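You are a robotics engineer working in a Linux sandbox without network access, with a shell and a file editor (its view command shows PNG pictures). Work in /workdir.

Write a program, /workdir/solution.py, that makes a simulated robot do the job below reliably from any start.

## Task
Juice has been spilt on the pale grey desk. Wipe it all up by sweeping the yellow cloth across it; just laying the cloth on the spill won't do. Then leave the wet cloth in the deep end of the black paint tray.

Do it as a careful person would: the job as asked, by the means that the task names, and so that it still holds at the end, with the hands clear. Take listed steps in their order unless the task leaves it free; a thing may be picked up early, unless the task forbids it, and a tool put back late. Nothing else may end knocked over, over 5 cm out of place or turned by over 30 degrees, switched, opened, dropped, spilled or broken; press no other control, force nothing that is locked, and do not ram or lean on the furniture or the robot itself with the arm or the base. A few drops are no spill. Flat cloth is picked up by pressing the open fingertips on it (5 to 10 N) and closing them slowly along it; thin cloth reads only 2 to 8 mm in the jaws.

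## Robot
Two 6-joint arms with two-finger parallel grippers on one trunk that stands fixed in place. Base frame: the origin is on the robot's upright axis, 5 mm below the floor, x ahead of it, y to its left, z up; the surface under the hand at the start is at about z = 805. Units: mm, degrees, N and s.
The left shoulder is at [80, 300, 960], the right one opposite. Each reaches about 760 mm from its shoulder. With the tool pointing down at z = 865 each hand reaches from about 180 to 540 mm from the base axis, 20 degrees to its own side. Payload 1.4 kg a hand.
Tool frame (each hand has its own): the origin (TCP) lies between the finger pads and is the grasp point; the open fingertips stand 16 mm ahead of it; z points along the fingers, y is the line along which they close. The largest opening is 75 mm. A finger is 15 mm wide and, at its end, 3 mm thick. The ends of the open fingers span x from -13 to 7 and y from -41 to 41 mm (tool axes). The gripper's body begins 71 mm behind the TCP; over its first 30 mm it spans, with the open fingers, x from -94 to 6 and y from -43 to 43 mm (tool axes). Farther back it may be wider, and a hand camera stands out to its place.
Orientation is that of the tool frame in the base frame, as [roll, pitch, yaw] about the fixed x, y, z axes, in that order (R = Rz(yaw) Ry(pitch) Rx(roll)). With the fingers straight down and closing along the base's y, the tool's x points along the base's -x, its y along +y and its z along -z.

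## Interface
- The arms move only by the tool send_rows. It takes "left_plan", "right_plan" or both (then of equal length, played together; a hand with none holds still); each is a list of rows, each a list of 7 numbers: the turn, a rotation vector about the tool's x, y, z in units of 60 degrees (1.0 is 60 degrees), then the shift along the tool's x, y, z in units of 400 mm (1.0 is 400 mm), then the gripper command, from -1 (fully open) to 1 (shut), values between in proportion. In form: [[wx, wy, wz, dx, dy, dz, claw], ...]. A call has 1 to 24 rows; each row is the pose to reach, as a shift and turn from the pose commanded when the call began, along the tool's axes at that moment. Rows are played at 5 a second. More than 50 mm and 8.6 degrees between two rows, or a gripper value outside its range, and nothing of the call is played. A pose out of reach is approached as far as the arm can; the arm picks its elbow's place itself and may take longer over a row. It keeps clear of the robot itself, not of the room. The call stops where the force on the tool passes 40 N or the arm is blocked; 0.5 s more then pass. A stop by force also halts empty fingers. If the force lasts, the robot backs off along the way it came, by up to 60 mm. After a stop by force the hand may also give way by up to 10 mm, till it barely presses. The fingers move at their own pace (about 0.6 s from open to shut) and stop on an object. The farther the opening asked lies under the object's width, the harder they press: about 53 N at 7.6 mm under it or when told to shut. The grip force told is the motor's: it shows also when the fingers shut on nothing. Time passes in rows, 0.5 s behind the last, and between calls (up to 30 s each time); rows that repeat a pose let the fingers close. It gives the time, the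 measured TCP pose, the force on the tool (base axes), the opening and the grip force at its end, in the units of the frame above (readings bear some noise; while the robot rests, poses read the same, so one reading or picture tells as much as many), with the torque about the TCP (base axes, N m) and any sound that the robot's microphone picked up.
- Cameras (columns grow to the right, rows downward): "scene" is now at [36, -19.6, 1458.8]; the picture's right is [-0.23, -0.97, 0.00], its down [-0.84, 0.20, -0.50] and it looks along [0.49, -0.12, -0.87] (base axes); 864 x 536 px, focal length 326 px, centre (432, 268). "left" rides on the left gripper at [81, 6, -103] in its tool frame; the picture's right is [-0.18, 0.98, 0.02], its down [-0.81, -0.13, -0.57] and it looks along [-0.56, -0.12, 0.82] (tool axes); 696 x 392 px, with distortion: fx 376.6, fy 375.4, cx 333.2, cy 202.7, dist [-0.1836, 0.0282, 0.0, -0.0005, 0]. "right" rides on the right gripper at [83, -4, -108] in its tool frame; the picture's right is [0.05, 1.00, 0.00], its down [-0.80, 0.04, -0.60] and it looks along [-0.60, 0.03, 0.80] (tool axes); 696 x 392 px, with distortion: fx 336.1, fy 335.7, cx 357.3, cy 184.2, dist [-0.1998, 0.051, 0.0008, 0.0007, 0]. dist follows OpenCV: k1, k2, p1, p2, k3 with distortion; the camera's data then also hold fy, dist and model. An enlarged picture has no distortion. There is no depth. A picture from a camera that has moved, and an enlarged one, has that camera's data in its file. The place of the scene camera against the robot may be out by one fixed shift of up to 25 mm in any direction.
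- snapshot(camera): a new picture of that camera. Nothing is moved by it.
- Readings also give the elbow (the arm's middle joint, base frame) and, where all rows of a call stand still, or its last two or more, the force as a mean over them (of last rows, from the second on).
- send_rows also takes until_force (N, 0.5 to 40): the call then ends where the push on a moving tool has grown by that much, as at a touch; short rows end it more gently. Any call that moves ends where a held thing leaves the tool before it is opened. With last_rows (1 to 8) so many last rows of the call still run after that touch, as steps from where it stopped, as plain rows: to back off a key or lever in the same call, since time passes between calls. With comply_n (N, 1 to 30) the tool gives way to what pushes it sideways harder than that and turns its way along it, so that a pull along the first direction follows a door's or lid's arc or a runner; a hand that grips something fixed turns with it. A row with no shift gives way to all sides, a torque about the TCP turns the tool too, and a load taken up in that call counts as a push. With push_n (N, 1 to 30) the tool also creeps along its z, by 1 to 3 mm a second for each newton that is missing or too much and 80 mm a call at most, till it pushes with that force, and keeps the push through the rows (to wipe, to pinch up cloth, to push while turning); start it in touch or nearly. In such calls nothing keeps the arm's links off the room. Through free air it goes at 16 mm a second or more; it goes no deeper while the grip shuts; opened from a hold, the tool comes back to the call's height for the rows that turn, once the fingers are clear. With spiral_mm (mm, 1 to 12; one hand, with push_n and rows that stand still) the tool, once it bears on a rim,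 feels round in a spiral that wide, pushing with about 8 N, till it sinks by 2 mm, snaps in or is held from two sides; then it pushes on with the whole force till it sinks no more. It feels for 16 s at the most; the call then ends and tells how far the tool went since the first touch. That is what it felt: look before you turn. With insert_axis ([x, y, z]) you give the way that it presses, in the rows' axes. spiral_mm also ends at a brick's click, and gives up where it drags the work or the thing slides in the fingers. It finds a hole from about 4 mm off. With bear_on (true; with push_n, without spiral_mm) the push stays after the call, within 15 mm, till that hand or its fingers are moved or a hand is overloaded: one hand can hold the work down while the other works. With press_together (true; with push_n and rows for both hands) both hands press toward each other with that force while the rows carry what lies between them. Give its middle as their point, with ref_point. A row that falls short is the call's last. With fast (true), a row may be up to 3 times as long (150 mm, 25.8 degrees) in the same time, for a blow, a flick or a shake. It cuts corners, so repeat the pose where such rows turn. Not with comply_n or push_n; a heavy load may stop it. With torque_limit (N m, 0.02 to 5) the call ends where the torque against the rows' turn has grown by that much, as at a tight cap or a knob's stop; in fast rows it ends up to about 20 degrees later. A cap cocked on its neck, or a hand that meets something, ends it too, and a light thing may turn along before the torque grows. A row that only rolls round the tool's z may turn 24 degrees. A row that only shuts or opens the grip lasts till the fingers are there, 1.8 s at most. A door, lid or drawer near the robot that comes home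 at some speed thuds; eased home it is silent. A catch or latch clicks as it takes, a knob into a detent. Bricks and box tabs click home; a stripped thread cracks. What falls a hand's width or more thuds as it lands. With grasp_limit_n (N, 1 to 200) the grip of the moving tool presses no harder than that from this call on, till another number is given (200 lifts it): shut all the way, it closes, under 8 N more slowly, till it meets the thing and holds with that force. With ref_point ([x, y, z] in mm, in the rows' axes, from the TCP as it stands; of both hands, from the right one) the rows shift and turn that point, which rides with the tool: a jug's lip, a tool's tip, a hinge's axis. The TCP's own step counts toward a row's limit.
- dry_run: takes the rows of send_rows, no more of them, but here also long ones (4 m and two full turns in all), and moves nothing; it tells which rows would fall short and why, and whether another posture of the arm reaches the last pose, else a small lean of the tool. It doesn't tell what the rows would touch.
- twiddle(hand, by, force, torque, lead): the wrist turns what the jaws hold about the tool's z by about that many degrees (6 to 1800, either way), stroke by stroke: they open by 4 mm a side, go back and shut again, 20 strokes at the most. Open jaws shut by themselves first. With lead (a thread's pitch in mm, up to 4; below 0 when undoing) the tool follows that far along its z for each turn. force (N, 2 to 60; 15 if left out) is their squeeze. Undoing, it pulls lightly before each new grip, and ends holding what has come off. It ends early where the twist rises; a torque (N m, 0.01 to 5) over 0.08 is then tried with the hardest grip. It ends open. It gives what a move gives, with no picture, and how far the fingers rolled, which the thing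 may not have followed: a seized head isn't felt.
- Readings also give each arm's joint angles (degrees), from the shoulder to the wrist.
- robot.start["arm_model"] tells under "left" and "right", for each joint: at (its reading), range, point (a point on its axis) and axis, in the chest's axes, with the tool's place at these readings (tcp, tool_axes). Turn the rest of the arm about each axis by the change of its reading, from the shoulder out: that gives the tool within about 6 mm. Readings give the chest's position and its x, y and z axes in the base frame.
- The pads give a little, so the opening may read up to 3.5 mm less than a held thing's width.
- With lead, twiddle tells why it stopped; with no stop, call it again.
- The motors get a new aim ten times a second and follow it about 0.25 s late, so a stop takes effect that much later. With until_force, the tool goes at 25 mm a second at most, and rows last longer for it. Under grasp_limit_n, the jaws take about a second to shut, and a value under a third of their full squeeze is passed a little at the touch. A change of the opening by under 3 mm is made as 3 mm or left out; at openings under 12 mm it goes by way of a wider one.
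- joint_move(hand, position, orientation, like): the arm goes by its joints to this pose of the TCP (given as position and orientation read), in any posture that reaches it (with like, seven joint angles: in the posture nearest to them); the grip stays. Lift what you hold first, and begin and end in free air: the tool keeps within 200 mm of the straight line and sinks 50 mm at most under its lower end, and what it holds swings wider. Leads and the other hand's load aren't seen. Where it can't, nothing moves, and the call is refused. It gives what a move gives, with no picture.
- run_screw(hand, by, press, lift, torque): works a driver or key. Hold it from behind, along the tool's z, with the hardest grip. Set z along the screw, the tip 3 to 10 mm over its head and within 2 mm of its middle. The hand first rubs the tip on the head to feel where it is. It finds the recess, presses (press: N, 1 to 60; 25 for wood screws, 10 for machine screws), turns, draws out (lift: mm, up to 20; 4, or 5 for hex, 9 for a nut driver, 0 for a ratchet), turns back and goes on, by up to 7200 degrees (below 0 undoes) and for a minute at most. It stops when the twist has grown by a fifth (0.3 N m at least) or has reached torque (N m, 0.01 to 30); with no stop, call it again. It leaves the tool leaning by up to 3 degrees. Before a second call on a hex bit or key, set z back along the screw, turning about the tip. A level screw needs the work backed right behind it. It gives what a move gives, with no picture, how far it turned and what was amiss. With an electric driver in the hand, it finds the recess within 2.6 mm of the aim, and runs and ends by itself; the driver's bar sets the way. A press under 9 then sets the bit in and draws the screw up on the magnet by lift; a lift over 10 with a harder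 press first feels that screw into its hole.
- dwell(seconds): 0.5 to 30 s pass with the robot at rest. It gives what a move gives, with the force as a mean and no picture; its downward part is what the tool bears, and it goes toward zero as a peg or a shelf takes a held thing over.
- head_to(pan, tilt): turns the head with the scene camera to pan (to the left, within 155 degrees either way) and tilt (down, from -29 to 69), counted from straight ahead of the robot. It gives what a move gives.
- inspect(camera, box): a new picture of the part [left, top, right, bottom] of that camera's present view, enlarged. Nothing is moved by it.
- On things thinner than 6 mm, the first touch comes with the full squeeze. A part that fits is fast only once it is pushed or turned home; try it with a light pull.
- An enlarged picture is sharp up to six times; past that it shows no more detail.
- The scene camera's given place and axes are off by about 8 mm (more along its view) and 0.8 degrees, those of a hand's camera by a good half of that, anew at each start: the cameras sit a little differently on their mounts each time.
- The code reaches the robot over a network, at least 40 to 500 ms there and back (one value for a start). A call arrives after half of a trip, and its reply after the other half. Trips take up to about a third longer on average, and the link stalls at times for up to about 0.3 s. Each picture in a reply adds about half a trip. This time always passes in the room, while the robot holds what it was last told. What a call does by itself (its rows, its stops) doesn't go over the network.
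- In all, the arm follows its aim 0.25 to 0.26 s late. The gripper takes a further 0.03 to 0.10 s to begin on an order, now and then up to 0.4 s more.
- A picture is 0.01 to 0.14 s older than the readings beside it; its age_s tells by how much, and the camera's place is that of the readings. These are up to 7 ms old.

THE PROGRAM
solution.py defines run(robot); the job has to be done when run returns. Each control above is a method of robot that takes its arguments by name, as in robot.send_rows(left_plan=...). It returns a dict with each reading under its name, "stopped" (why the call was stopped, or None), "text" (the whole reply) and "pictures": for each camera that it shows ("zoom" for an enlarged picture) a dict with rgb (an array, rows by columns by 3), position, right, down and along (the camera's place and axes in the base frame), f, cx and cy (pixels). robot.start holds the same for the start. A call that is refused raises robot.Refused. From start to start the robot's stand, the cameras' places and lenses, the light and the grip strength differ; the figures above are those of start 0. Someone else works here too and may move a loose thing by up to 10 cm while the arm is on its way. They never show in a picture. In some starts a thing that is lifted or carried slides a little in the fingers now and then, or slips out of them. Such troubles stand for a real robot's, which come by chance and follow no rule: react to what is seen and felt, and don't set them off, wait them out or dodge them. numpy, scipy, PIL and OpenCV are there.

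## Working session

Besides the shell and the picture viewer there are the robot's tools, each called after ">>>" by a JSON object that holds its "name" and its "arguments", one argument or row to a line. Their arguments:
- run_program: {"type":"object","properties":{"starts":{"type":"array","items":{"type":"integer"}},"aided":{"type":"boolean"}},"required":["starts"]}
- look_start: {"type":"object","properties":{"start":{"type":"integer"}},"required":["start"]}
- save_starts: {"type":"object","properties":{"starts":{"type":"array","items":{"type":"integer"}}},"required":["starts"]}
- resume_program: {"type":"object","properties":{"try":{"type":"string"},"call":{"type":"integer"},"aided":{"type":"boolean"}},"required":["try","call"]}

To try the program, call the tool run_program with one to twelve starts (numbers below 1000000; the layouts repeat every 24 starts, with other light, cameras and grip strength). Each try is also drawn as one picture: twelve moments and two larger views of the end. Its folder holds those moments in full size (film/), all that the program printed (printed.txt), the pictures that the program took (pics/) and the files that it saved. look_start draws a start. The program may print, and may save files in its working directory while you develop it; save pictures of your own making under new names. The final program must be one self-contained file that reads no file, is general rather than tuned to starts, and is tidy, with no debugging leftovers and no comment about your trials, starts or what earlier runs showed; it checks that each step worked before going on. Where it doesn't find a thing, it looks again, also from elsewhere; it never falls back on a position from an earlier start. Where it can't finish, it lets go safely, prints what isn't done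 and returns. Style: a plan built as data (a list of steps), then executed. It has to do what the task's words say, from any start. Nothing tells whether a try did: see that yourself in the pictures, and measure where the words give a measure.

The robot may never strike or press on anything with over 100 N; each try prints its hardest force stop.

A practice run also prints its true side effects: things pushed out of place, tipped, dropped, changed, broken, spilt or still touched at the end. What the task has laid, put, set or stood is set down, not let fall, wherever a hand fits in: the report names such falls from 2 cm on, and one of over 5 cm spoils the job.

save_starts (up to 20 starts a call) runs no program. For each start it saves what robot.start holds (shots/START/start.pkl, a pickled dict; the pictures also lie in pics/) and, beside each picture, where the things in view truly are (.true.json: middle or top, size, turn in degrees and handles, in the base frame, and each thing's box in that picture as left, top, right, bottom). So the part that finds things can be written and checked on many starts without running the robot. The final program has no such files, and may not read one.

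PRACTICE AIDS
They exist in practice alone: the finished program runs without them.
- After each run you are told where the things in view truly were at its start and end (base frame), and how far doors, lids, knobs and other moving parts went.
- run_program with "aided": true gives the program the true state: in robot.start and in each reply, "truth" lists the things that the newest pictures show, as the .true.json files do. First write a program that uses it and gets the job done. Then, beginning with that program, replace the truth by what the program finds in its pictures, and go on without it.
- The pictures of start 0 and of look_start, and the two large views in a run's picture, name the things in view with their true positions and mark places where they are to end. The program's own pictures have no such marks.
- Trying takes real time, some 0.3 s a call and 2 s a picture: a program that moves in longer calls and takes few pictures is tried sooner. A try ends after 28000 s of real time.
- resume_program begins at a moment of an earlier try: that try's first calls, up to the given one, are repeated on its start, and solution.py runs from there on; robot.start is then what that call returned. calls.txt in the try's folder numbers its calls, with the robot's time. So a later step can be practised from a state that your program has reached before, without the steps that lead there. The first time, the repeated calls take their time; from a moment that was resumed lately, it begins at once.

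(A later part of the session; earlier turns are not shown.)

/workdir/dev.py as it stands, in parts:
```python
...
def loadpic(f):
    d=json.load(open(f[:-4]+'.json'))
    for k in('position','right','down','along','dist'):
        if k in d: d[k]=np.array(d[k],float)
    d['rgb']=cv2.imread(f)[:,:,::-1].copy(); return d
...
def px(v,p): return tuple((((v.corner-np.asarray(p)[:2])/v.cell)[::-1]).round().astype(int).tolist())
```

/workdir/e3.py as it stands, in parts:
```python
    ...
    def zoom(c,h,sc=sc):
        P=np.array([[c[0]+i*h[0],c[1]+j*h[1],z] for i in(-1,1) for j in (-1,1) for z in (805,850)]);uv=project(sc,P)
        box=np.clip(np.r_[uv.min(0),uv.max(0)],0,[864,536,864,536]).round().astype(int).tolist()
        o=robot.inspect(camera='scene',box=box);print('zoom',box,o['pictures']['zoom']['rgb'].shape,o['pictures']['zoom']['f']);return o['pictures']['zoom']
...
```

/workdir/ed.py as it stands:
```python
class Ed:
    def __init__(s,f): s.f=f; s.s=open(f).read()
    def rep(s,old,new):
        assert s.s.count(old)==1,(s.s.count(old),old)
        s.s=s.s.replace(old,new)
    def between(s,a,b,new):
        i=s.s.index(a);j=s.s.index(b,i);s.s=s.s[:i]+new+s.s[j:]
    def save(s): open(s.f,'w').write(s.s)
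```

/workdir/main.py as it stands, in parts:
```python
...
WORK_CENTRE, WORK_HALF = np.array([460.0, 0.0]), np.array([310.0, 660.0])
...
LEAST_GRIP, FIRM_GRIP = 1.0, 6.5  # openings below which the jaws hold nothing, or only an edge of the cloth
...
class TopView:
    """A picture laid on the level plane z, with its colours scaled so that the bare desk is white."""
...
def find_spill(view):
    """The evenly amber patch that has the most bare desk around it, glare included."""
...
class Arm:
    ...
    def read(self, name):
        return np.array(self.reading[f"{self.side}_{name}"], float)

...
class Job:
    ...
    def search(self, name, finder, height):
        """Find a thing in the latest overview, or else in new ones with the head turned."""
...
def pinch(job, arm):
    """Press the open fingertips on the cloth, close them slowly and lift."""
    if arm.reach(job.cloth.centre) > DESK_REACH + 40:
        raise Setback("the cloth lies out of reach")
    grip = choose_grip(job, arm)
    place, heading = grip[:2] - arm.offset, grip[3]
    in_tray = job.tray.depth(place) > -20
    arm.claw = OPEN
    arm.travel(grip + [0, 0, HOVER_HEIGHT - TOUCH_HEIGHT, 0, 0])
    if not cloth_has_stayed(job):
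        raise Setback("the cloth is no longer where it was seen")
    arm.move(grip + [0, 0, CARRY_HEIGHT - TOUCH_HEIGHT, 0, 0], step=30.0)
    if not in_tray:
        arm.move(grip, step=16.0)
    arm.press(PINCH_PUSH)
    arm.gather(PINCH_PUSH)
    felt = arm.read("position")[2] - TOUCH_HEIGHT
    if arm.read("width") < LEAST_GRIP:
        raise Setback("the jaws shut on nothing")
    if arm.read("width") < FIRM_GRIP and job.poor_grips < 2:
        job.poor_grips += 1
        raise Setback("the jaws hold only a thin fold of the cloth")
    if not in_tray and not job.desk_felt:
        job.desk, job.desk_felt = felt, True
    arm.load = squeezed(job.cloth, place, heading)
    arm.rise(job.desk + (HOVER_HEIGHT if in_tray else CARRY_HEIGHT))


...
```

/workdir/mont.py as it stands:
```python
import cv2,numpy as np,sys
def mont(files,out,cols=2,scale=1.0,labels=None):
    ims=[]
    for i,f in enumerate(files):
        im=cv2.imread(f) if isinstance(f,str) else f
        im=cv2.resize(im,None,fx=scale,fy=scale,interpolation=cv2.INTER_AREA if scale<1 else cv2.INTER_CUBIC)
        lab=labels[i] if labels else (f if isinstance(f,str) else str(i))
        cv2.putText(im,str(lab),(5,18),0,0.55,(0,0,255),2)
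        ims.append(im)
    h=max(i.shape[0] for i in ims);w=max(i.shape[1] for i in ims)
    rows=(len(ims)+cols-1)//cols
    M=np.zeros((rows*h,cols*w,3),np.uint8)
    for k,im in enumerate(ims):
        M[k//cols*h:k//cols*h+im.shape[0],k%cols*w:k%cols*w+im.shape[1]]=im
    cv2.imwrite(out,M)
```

>>> {"name": "run_program", "arguments": {
  "starts": [2,5,15,18,1,20],
  "aided": true
}}

```text
start 2: the program ran to its end; ended at 205 s after 104 calls; force stops 0; side effects: none; picture: runs/013_start2/film.png
truly, at the start (base frame, mm): yellow cleaning cloth middle [349.0, 209.0, 811.0], its own corners [[381.0, 187.0, 802.0], [403.0, 304.0, 804.0], [246.0, 269.0, 809.0], [392.0, 231.0, 820.0]], 47% lying open; paint tray middle [386.0, -320.0, 831.0], turned -90.0 degrees; drinking glass middle [546.0, 274.0, 845.0], turned 82.0 degrees; filler jar middle [566.0, 415.0, 894.0], turned 120.0 degrees; filler jar lid middle [566.0, 415.0, 977.0], turned 120.0 degrees; crumpled snack packet middle [555.0, -137.0, 828.0]; lime middle [650.0, 265.0, 820.0], turned 92.0 degrees; green lunch bag middle [662.0, -295.0, 890.0]; green flask middle [660.0, 151.0, 913.0], turned 104.0 degrees; masking tape roll middle [618.0, 533.0, 823.0], turned 90.0 degrees; flask stopper middle [660.0, 151.0, 1031.0], turned 104.0 degrees; crumpled sandwich wrapper middle [570.0, -9.0, 822.0]; tape measure middle [755.0, 255.0, 835.0], turned 87.0 degrees; plastic cup middle [659.0, -29.0, 846.0], turned 53.0 degrees; green carrier bag middle [780.0, 457.0, 850.0]; sports bottle cap middle [766.0, 456.0, 973.0], turned 90.0 degrees
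truly, at the end (base frame, mm): yellow cleaning cloth middle [416.0, -205.0, 822.0], its own corners [[429.0, -264.0, 829.0], [477.0, -276.0, 832.0], [480.0, -139.0, 807.0], [343.0, -133.0, 813.0]], 41% lying open; paint tray middle [381.0, -284.0, 831.0], turned -92.0 degrees; filler jar middle [566.0, 415.0, 894.0], turned 120.0 degrees; drinking glass middle [546.0, 274.0, 845.0], turned 82.0 degrees; masking tape roll middle [618.0, 533.0, 823.0], turned 90.0 degrees; black tool pouch middle [-50.0, -623.0, 814.0]
Setback in 'lay the cloth in the deep end': the cloth left the right hand.
Done: no juice is seen on the desk, and the cloth lies in the tray's deep end.

start 5: the program ran to its end; ended at 205 s after 123 calls; force stops 0; side effects: none; picture: runs/013_start5/film.png
truly, at the start (base frame, mm): yellow cleaning cloth middle [408.0, 296.0, 809.0], its own corners [[502.0, 205.0, 803.0], [488.0, 363.0, 802.0], [300.0, 352.0, 811.0], [425.0, 334.0, 813.0]], 61% lying open; paint tray middle [470.0, -211.0, 831.0], turned -84.0 degrees; drinking glass middle [565.0, 348.0, 845.0], turned 74.0 degrees; filler jar middle [574.0, 539.0, 894.0], turned 126.0 degrees; crumpled sandwich wrapper middle [622.0, 117.0, 822.0]; green flask middle [696.0, 312.0, 913.0], turned 91.0 degrees; lime middle [673.0, 398.0, 820.0], turned 98.0 degrees; flask stopper middle [696.0, 312.0, 1031.0], turned 91.0 degrees; crumpled snack packet middle [620.0, -12.0, 828.0]; green lunch bag middle [742.0, -157.0, 890.0]; plastic cup middle [757.0, 117.0, 846.0], turned 56.0 degrees; black tool pouch middle [68.0, -557.0, 814.0]; masking tape roll middle [614.0, 661.0, 823.0], turned 96.0 degrees; tape measure middle [810.0, 406.0, 818.0], turned 91.0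 degrees
truly, at the end (base frame, mm): yellow cleaning cloth middle [495.0, -135.0, 824.0], its own corners [[496.0, -172.0, 818.0], [534.0, -98.0, 806.0], [481.0, -165.0, 806.0], [515.0, -171.0, 809.0]], 25% lying open; paint tray middle [469.0, -232.0, 831.0], turned -85.0 degrees; black tool pouch middle [68.0, -557.0, 814.0]; filler jar middle [574.0, 539.0, 894.0], turned 126.0 degrees; drinking glass middle [565.0, 348.0, 845.0], turned 74.0 degrees; glove box middle [200.0, -817.0, 755.0], turned 97.0 degrees; masking tape roll middle [614.0, 661.0, 823.0], turned 96.0 degrees; flask stopper middle [696.0, 312.0, 1031.0], turned 91.0 degrees; lime middle [673.0, 398.0, 820.0], turned 98.0 degrees
Setback in 'wipe up the juice': about 625 square mm of juice are still seen.
Setback in 'lay the cloth in the deep end': the cloth left the right hand.
Done: no juice is seen on the desk, and the cloth lies in the tray's deep end.

start 15: the program ran to its end; ended at 221 s after 136 calls; force stops 0; side effects: none; picture: runs/013_start15/film.png
truly, at the start (base frame, mm): yellow cleaning cloth middle [452.0, 238.0, 820.0], its own corners [[497.0, 174.0, 804.0], [444.0, 238.0, 803.0], [351.0, 305.0, 813.0], [492.0, 286.0, 822.0]], 39% lying open; paint tray middle [406.0, -272.0, 835.0], turned -96.0 degrees; drinking glass middle [577.0, 219.0, 846.0], turned 40.0 degrees; crumpled snack packet middle [593.0, -108.0, 829.0]; green lunch bag middle [681.0, -276.0, 892.0]; filler jar middle [667.0, 440.0, 895.0], turned 114.0 degrees; filler jar lid middle [667.0, 440.0, 978.0], turned 114.0 degrees; lime middle [734.0, 281.0, 821.0], turned 86.0 degrees; crumpled sandwich wrapper middle [623.0, 18.0, 824.0]; green flask middle [745.0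, 166.0, 914.0], turned 130.0 degrees; flask stopper middle [745.0, 166.0, 1032.0], turned 130.0 degrees; masking tape roll middle [732.0, 551.0, 824.0], turned 84.0 degrees; crumpled tissue middle [830.0, -209.0, 817.0]
truly, at the end (base frame, mm): yellow cleaning cloth middle [426.0, -174.0, 823.0], its own corners [[534.0, -192.0, 815.0], [410.0, -129.0, 864.0], [405.0, -210.0, 814.0], [375.0, -130.0, 829.0]], 31% lying open; paint tray middle [406.0, -279.0, 835.0], turned -96.0 degrees; filler jar middle [667.0, 440.0, 895.0], turned 114.0 degrees; black tool pouch middle [-63.0, -521.0, 815.0]; drinking glass middle [577.0, 219.0, 846.0], turned 40.0 degrees
Setback in 'wipe up the juice': about 33 square mm of juice are still seen.
Setback in 'lay the cloth in the deep end': the cloth left the right hand.
Setback in 'get the cloth ready for the tray': the jaws hold only a thin fold of the cloth.
Done: no juice is seen on the desk, and the cloth lies in the tray's deep end.

start 18: the program ran to its end; ended at 177 s after 100 calls; force stops 0; side effects: none; picture: runs/013_start18/film.png
truly, at the start (base frame, mm): yellow cleaning cloth middle [372.0, 301.0, 825.0], its own corners [[389.0, 300.0, 807.0], [347.0, 399.0, 807.0], [303.0, 307.0, 804.0], [423.0, 339.0, 808.0]], 32% lying open; paint tray middle [473.0, -188.0, 835.0], turned -86.0 degrees; drinking glass middle [587.0, 359.0, 849.0], turned 82.0 degrees; crumpled sandwich wrapper middle [640.0, 134.0, 827.0]; filler jar middle [611.0, 557.0, 898.0], turned 124.0 degrees; filler jar lid middle [611.0, 557.0, 981.0], turned 124.0 degrees; green flask middle [771.0, 273.0, 917.0], turned 109.0 degrees; green lunch bag middle [748.0, -146.0, 895.0]; crumpled snack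 packet middle [632.0, 5.0, 832.0]; flask stopper middle [771.0, 273.0, 1035.0], turned 109.0 degrees
truly, at the end (base frame, mm): yellow cleaning cloth middle [473.0, -99.0, 826.0], its own corners [[486.0, -91.0, 811.0], [398.0, -97.0, 811.0], [414.0, -40.0, 811.0], [489.0, -94.0, 819.0]], 30% lying open; paint tray middle [473.0, -188.0, 835.0], turned -86.0 degrees; black tool pouch middle [57.0, -515.0, 818.0]; filler jar middle [611.0, 557.0, 898.0], turned 124.0 degrees; drinking glass middle [587.0, 359.0, 849.0], turned 82.0 degrees; glove box middle [270.0, -782.0, 759.0], turned 100.0 degrees
Setback in 'lay the cloth in the deep end': the cloth left the right hand.
Done: no juice is seen on the desk, and the cloth lies in the tray's deep end.

start 1: the program ran to its end; ended at 250 s after 118 calls; force stops 0; side effects: none; picture: runs/013_start1/film.png
truly, at the start (base frame, mm): yellow cleaning cloth middle [514.0, 284.0, 808.0], its own corners [[530.0, 321.0, 797.0], [559.0, 380.0, 800.0], [408.0, 306.0, 803.0], [536.0, 318.0, 827.0]], 42% lying open; paint tray middle [498.0, -215.0, 826.0], turned -92.0 degrees; drinking glass middle [632.0, 306.0, 840.0], turned 103.0 degrees; filler jar middle [701.0, 514.0, 889.0], turned 118.0 degrees; crumpled sandwich wrapper middle [692.0, 90.0, 817.0]; filler jar lid middle [701.0, 514.0, 972.0], turned 118.0 degrees; crumpled snack packet middle [673.0, -38.0, 823.0]; green lunch bag middle [775.0, -198.0, 886.0]; lime middle [781.0, 361.0, 815.0], turned 91.0 degrees; green flask middle [807.0, 190.0, 908.0], turned 144.0 degrees; flask stopper middle [807.0, 190.0, 1026.0], turned 144.0 degrees
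truly, at the end (base frame, mm): yellow cleaning cloth middle [511.0, -123.0, 813.0], its own corners [[523.0, -109.0, 810.0], [566.0, -103.0, 801.0], [462.0, -82.0, 804.0], [501.0, -111.0, 835.0]], 31% lying open; paint tray middle [497.0, -228.0, 826.0], turned -92.0 degrees; black tool pouch middle [53.0, -504.0, 809.0]; glove box middle [173.0, -786.0, 750.0], turned 87.0 degrees; filler jar lid middle [701.0, 514.0, 972.0], turned 118.0 degrees; drinking glass middle [632.0, 306.0, 840.0], turned 103.0 degrees; filler jar middle [701.0, 514.0, 889.0], turned 118.0 degrees
Setback in 'lay the cloth in the deep end': the cloth left the right hand.
Setback in 'get the cloth ready for the tray': the jaws hold only a thin fold of the cloth.
Done: no juice is seen on the desk, and the cloth lies in the tray's deep end.

start 20: the program ran to its end; ended at 247 s after 136 calls; force stops 0; side effects: none; picture: runs/013_start20/film.png
truly, at the start (base frame, mm): yellow cleaning cloth middle [448.0, 296.0, 820.0], its own corners [[500.0, 238.0, 804.0], [440.0, 296.0, 804.0], [340.0, 352.0, 813.0], [483.0, 348.0, 822.0]], 39% lying open; paint tray middle [459.0, -214.0, 835.0], turned -90.0 degrees; drinking glass middle [594.0, 307.0, 847.0], turned 116.0 degrees; crumpled sandwich wrapper middle [643.0, 97.0, 824.0]; filler jar middle [639.0, 522.0, 895.0], turned 120.0 degrees; lime middle [723.0, 371.0, 822.0], turned 92.0 degrees; filler jar lid middle [639.0, 522.0, 979.0], turned 120.0 degrees; green lunch bag middle [735.0, -188.0, 892.0]; crumpled snack packet middle [629.0, -31.0, 830.0]; green flask middle [749.0, 192.0, 914.0], turned 80.0 degrees; flask stopper middle [749.0, 192.0, 1032.0], turned 80.0 degrees; black tool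 pouch middle [24.0, -517.0, 816.0]
truly, at the end (base frame, mm): yellow cleaning cloth middle [493.0, -78.0, 822.0], its own corners [[520.0, -46.0, 845.0], [534.0, -71.0, 808.0], [466.0, -141.0, 812.0], [510.0, -115.0, 819.0]], 25% lying open; paint tray middle [470.0, -188.0, 835.0], turned -87.0 degrees; black tool pouch middle [24.0, -517.0, 816.0]; filler jar lid middle [639.0, 522.0, 979.0], turned 120.0 degrees; filler jar middle [639.0, 522.0, 895.0], turned 120.0 degrees; drinking glass middle [594.0, 307.0, 847.0], turned 116.0 degrees; glove box middle [213.0, -861.0, 756.0], turned 82.0 degrees
Setback in 'lay the cloth in the deep end': the cloth left the right hand.
Setback in 'get the cloth ready for the tray': the jaws hold only a thin fold of the cloth.
Setback in 'get the cloth ready for the tray': the jaws hold only a thin fold of the cloth.
Done: no juice is seen on the desk, and the cloth lies in the tray's deep end.
```

```bash
cd /workdir && python - <<'EOF'
from dev import *
from main import *
ims=[];lab=[]
for r in sorted(glob.glob('runs/013_*')):
    Z=sorted(glob.glob(r+'/pics/*zoom.png'))
    v=TopView(loadpic(Z[0]),WORK_CENTRE,WORK_HALF,805);x,y=px(v,find_spill(v).centre)
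    F=[f for f in sorted(glob.glob(r+'/dbg*.png')) if f[-8:-4] in('grip','well')][2:]
    for f in F:
        im=cv2.copyMakeBorder(cv2.imread(f),200,200,200,200,0)
        ims.append(im[y+100:y+300,x+210:x+410]);lab.append(r[14:]+' '+f[-8:-4])
mont(ims,'view/a.png',8,1.15,lab)
EOF
grep "well check" runs/013_*/log.txt runs/011_*/log.txt | cut -c6-130
```

```text
013_start1/log.txt:well check 0.0 0.0 [101.0, 3.0] [162.0, 138.0]
013_start15/log.txt:well check 0.04088924176260421 0.0 [115.0, -15.0] [164.0, 135.0]
013_start18/log.txt:well check 0.0 0.0 [94.0, 0.0] [170.0, 141.0]
013_start2/log.txt:well check 0.008589637018564699 0.07354001441961067 [88.0, -26.0] [160.0, 125.0]
013_start20/log.txt:well check 0.02612931798051373 0.0 [118.0, -17.0] [164.0, 140.0]
013_start5/log.txt:well check 0.0 0.04445941394408892 [91.0, -31.0] [182.0, 144.0]
011_start36/log.txt:well check 0.0 0.0 [102.0, 5.0] [170.0, 152.0]
011_start38/log.txt:well check 0.0 0.0 [106.0, -9.0] [170.0, 144.0]
011_start39/log.txt:well check 0.00035310734463276836 0.0 [112.0, -12.0] [168.0, 136.0]
011_start42/log.txt:well check 0.0 0.0 [113.0, 1.0] [168.0, 133.0]
011_start43/log.txt:well check 0.0 0.0 [89.0, -13.0] [158.0, 134.0]
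011_start44/log.txt:well check 0.0 0.0 [105.0, -2.0] [160.0, 138.0]
011_start46/log.txt:well check 0.0 0.0 [88.0, -0.0] [158.0, 142.0]
011_start47/log.txt:well check 0.0 0.0 [90.0, -8.0] [166.0, 145.0]
011_start49/log.txt:well check 0.0 0.0 [101.0, 16.0] [162.0, 137.0]
011_start50/log.txt:well check 0.0003675119441381845 0.0 [106.0, 6.0] [163.0, 127.0]
011_start53/log.txt:well check 0.0 0.0 [98.0, 11.0] [180.0, 142.0]
011_start61/log.txt:well check 0.0 0.0 [107.0, -2.0] [166.0, 136.0]
```

View /workdir/view/a.png

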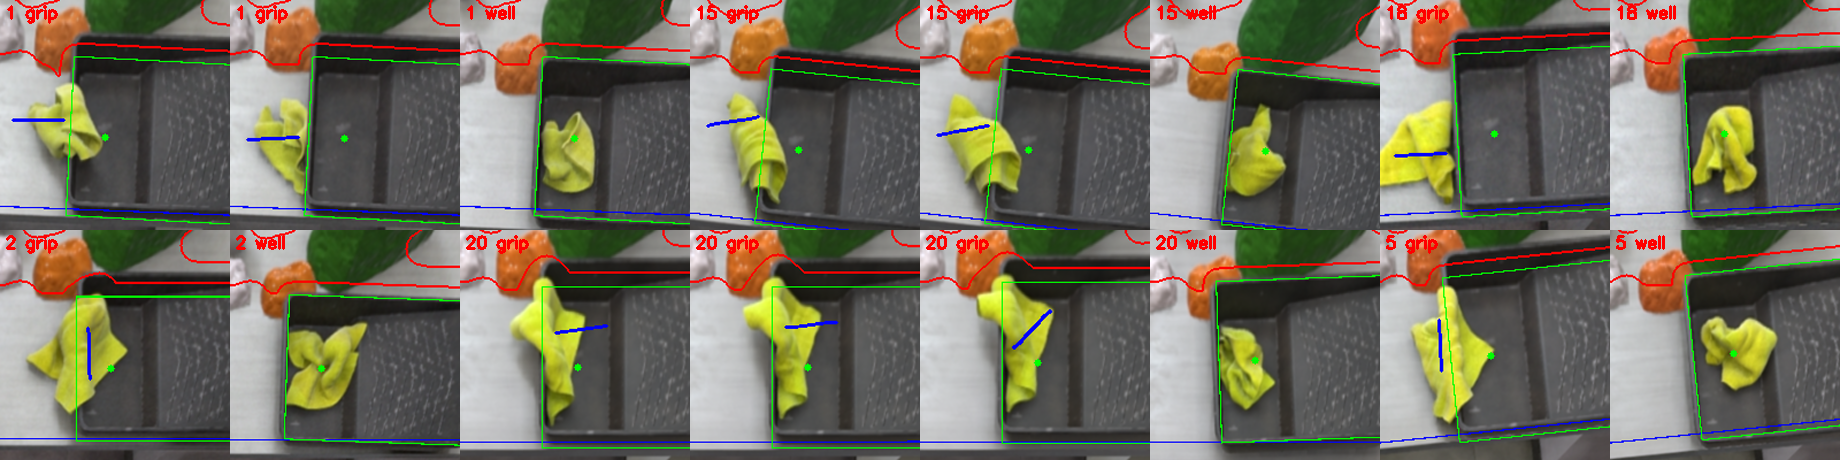

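```bash
cd /workdir && cat > e6.py <<'EOF'
from ed import Ed
e=Ed('main.py')
if 'if not in_tray and arm.read("width") < FIRM_GRIP' not in e.s:
    e.rep('''    if arm.read("width") < FIRM_GRIP and job.poor_grips < 2:''','''    if not in_tray and arm.read("width") < FIRM_GRIP and job.poor_grips < 2:''')
e.save()
EOF
python e6.py; cp main.py solution.py; python -m pyflakes main.py 2>&1 | head; awk 'length>120{print FILENAME":"FNR": "length}' main.py
python - <<'EOF'
import re,ast
s=open('/workdir/main.py').read()
names=set()
for n in ast.walk(ast.parse(s)):
    if isinstance(n,(ast.FunctionDef,ast.ClassDef)): names.add(n.name)
    if isinstance(n,ast.Name) and n.id.isupper(): names.add(n.id)
    if isinstance(n,ast.Attribute) and isinstance(n.ctx,ast.Store): names.add(n.attr)
print('used once:',[n for n in names if len(re.findall(r'\b'+n+r'\b',s))<2])
print([l for l in s.split('\n') if re.search(r'open\(|truth|imwrite|sleep',l)])
EOF
sed -n '/^# -* choosing grips/,/^def sight_fingertips/p' main.py
```

```text
python3.13: No module named pyflakes
used once: ['run']
[]
# ---------------------------------------------------------------- choosing grips and paths

def squeezed(cloth, place, heading):
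    """The cloth's outline about the hand, once the jaws have gathered it."""
    points = (cloth.thinned(14.0) - place) @ frame(heading).T
    points[:, 1] = np.sign(points[:, 1]) * np.maximum(np.abs(points[:, 1]) - 22, 0.6 * np.abs(points[:, 1]))
    return points


def choose_grip(job, arm):
    """A pose over the thick middle of the cloth, with the jaws closing across its length but not across the rim."""
    cloth, choices = job.cloth, []
    places = cloth.thinned(8.0)
    central = 0.6 * np.linalg.norm(places - cloth.centre, axis=-1) - np.minimum(cloth.depth(places), 40)
    for turn in range(-80, 81, 10):
        heading = arm.bearing(cloth.centre) + turn
        jaws = places[:, None] + JAW_LINE @ frame(heading)
        costs = central + 1.5 * np.std(cloth.points @ direction(heading + 90)) + 0.002 * turn ** 2
        inward = job.tray.depth(jaws)
        costs += 12 * np.maximum(np.minimum(inward.max(-1) + 11, 21 - inward.min(-1)), 0)
        costs += 0.6 * arm.lean(arm.pose(cloth.centre, job.desk + TOUCH_HEIGHT, heading, 28.0))
        if job.tray.depth(cloth.centre) < 0:
            costs += 0.3 * job.crowding(places[:, None] + HAND_OUTLINE @ frame(heading))
            costs += 2 * np.maximum(12 - job.room.margin(jaws), 0).max(-1)
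        choices.append((costs.min(), heading, places[costs.argmin()]))
    _, heading, place = min(choices)
    poses = [arm.pose(place, job.desk + TOUCH_HEIGHT, heading, pitch) for pitch in np.arange(PITCH, 33.0, 2.0)]
    return next((pose for pose in poses if arm.lean(pose) == 0), poses[-1])


def strokes(wet, load, heading, way):
    """Two zigzags square to the heading: from dry desk across the wet points, then wider for the smears."""
    axes = frame(heading) * [[1], [way]]
    local = wet @ axes.T
    middle, half = (local.max(0) + local.min(0)) / 2, np.maximum(np.ptp(local, axis=0) / 2, (16, 20))
    rounds = [[(0, -half[1] - (way * load[:, 1]).max()), (0, half[1] - 10)], []]
    for path, spread, margin in zip(rounds, (0.55, -1.1), (-4, 12)):
        width, length = spread * half[0], half[1] + margin
        for lane in np.linspace(-width, width, int(abs(width) / 16) + 2):
            path += [(lane, length), (lane, -length)]
    return [(middle + np.array(path)) @ axes for path in rounds]


def kept_clear(job, arm, path, heading):
    """The path with its corners drawn back from other things, and what that costs at each corner.

    The cloth's hem gives way, so each sweep that leaves juice behind lets the next go a little closer.
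    """
    wanted = max(10 - 12 * len(job.sweep_headings), -20)
    steps = np.array([-64, -46, -32, -24, -16, -8, 0, 8, 16, 24, 32, 46, 64])
    shifts = grid_of(steps, steps).reshape(-1, 2)
    places = path[:, None] + shifts
    outline = np.vstack([arm.load, HAND_OUTLINE]) @ frame(heading)
    clearance = job.clearance(places[:, :, None] + outline).min(-1)
    costs = np.linalg.norm(shifts, axis=-1) + 3 * np.maximum(45 - job.room.margin(places), 0)
    costs += 3 * np.maximum(wanted - clearance, 0) + 0.3 * np.maximum(35 - clearance, 0)
    return path + shifts[costs.argmin(-1)], costs.min(-1)


def choose_sweep(job, arm):
    """The heading and zigzags that keep the cloth and the hand best clear of everything else."""
    choices = []
    for turn in np.sign(PIVOT[arm.side][1]) * np.arange(-90, 41, 10):
        heading = arm.bearing(job.wet.mean(0)) + turn
        nose = job.wet.mean(0) + np.outer(np.arange(80, 160, 10), direction(heading))
        for way in (1, -1):
            rounds = strokes(job.wet, arm.load, heading, way)
            corners, losses = kept_clear(job, arm, np.vstack(rounds), heading)
            cost = losses.max() + 3 * losses.mean() + 1.5 * max(40 - job.room.gap(nose).min(), 0)
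            cost += 0.5 * arm.lean(arm.pose(corners[arm.reach(corners).argmax()], job.desk + TOUCH_HEIGHT, heading))
            cost += 0.002 * turn ** 2 + 0.05 * abs(heading - arm.aim[3])
            cost += 15 * sum(abs(heading - used) < 15 for used in job.sweep_headings)
            choices.append((cost, heading, way, rounds))
    _, heading, _, rounds = min(choices)
    return heading, rounds


def overdrawn(job, arm, path, heading):
    """The places to command so that a pressing hand, which splays and trails, follows the path kept clear."""
    centre, across = job.wet.mean(0), direction(heading + 90)
    lead = DRAG * np.outer(np.sign((path - centre) @ across), across) - SPLAY * direction(arm.bearing(centre))
    return kept_clear(job, arm, path, heading)[0] + lead


def choose_bed(tray, arm):
    """The place and heading of the hand that put the held cloth lengthwise into the deep end."""
    choices = []
    for turn in range(-85, 86, 5):
        heading = arm.bearing(tray.well) + turn
        local = arm.load @ frame(heading) @ frame(tray.heading).T
        across, along = np.ptp(local, axis=0)
        middle = np.clip((local.max(0) + local.min(0) + 2 * local.mean(0)) / 4, (-8, -45), (14, 45))
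        cost = across + 2 * max(along - 2 * tray.half[1] + 60, 0) + 0.1 * abs(turn)
        choices.append((cost, heading, tray.well - middle @ frame(tray.heading)))
    _, heading, place = min(choices)
    return place, heading


# ---------------------------------------------------------------- handling the cloth

def survey(job):
    """With the empty hands out of the way, see where the cloth, the tray and the other things are now."""
    job.park_empty_hands()
    job.look()
    if follow_tray(job.view(TRAY_HEIGHT), job.tray) is not job.tray:
        job.tray = job.search("tray", lambda view: find_tray(view) or follow_tray(view, job.tray), TRAY_HEIGHT)
    job.cloth = job.search("cloth", find_cloth, CLOTH_HEIGHT)
    job.room = Room(job.view(0.0), job.spill, job.tray)


def cloth_has_stayed(job):
    """Whether the yellow that shows around the hovering hand is where the cloth was seen."""
    job.look()
    view = job.view(CLOTH_HEIGHT)
    parts = [view.xy[part] for part in view.patches(view.yellow(), 2500)]
    near = [points for points in parts if job.cloth.depth(points).max() > -30]
    if not near:
        return False
    points = np.vstack(near)
    return len(points) > 0.4 * len(job.cloth.points) and np.mean(job.cloth.depth(points) > -6) > 0.94


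def pinch(job, arm):
    """Press the open fingertips on the cloth, close them slowly and lift."""
    if arm.reach(job.cloth.centre) > DESK_REACH + 40:
        raise Setback("the cloth lies out of reach")
    grip = choose_grip(job, arm)
    place, heading = grip[:2] - arm.offset, grip[3]
    in_tray = job.tray.depth(place) > -20
    arm.claw = OPEN
    arm.travel(grip + [0, 0, HOVER_HEIGHT - TOUCH_HEIGHT, 0, 0])
    if not cloth_has_stayed(job):
        raise Setback("the cloth is no longer where it was seen")
    arm.move(grip + [0, 0, CARRY_HEIGHT - TOUCH_HEIGHT, 0, 0], step=30.0)
    if not in_tray:
        arm.move(grip, step=16.0)
    arm.press(PINCH_PUSH)
    arm.gather(PINCH_PUSH)
    felt = arm.read("position")[2] - TOUCH_HEIGHT
    if arm.read("width") < LEAST_GRIP:
        raise Setback("the jaws shut on nothing")
    if not in_tray and arm.read("width") < FIRM_GRIP and job.poor_grips < 2:
        job.poor_grips += 1
        raise Setback("the jaws hold only a thin fold of the cloth")
    if not in_tray and not job.desk_felt:
        job.desk, job.desk_felt = felt, True
    arm.load = squeezed(job.cloth, place, heading)
    arm.rise(job.desk + (HOVER_HEIGHT if in_tray else CARRY_HEIGHT))


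def carry(job, arm, place, heading, pitch=PITCH):
    """Take the cloth to over a place: low over bare desk, higher where something is in the way."""
    way = zip(np.linspace(arm.place, place, 20), np.linspace(arm.aim[3], heading, 20))
    swept = np.vstack([spot + np.vstack([arm.load, JAW_LINE]) @ frame(turn) for spot, turn in way])
    blocked = job.tray.depth(swept).max() > 0 or job.room.gap(swept).min() < 0
    z = job.desk + (HOVER_HEIGHT if blocked else CARRY_HEIGHT)
    arm.rise(z)
    arm.travel(arm.pose(place, z, heading, pitch), step=32.0)


def lay_down(job, arm, floor=0.0):
    """Lower the cloth until it rests and let go of it."""
    arm.move(arm.at_height(job.desk + floor + TOUCH_HEIGHT + 4), step=20.0)
    arm.press(REST_PUSH)
    arm.load = None
    arm.set_claw(AJAR, rows=2)


def set_aside(job, arm):
    """Lay the cloth on the nearest free part of the desk."""
    heading = arm.aim[3]
    place = job.free_spot(np.vstack([arm.load, 1.4 * JAW_LINE]) @ frame(heading), lambda places: (
        0.1 * np.linalg.norm(places - arm.place, axis=-1) + arm.stretch(places)))[1]
    carry(job, arm, place, heading)
    lay_down(job, arm)


def sight_load(job, arm):
    """Add what shows of the cloth around the lowered hand to its outline; give up a grip that leaves a long flap."""
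    job.look()
    view, place = job.view(CLOTH_HEIGHT), arm.read("position")[:2] - arm.offset
    for part in view.patches(view.yellow() & (job.room.gap(view.xy) > 0), 300):
        points = (Patch(view, part).thinned(14.0) - place) @ frame(arm.aim[3]).T
        if np.linalg.norm(points, axis=-1).min() < 120:
            arm.load = np.vstack([arm.load, points])
    if np.linalg.norm(arm.load, axis=-1).max() > LONGEST_FLAP and job.poor_grips < 2:
        job.poor_grips += 1
        set_aside(job, arm)
        raise Setback("a long flap of the cloth trails from the hand")


def pass_over(job, giver, taker):
    """Lay the cloth on bare desk where the other hand reaches it."""
    def stretch(places):
        return giver.stretch(places) + taker.stretch(places)

    between = job.free_spot(np.zeros((1, 2)), stretch)[1]
    choices = []
    for heading in np.linspace(giver.bearing(between), taker.bearing(between), 7)[1:-1]:
        cost, place = job.free_spot(np.vstack([giver.load, 1.4 * JAW_LINE]) @ frame(heading), stretch)
        choices.append((cost + 0.3 * abs(heading - taker.bearing(place)), heading, place))
    _, heading, place = min(choices)
    carry(job, giver, place, heading)
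    lay_down(job, giver)


def take_cloth_for(job, goal, farthest):
    """Get the cloth into a hand that reaches the goal, by way of the desk if it has to change hands."""
    able = [arm for arm in job.arms if arm.reach(goal) <= farthest] or [job.nearest_arm(goal)]
    for _ in range(2):
        if job.holder is not None and job.holder not in able:
            pass_over(job, job.holder, able[0])
        if job.holder is None:
            survey(job)
            near = [arm for arm in able if arm.reach(job.cloth.centre) <= DESK_REACH] or job.arms
            pinch(job, min(near, key=lambda arm: arm.reach(job.cloth.centre)))
    if job.holder not in able:
        raise Setback("the cloth did not get into a hand that reaches")


def sight_fingertips(job, arm):
```

>>> {"name": "run_program", "arguments": {
  "starts": [4]
}}

```text
start 4: the simulator could not run this start; take another
```

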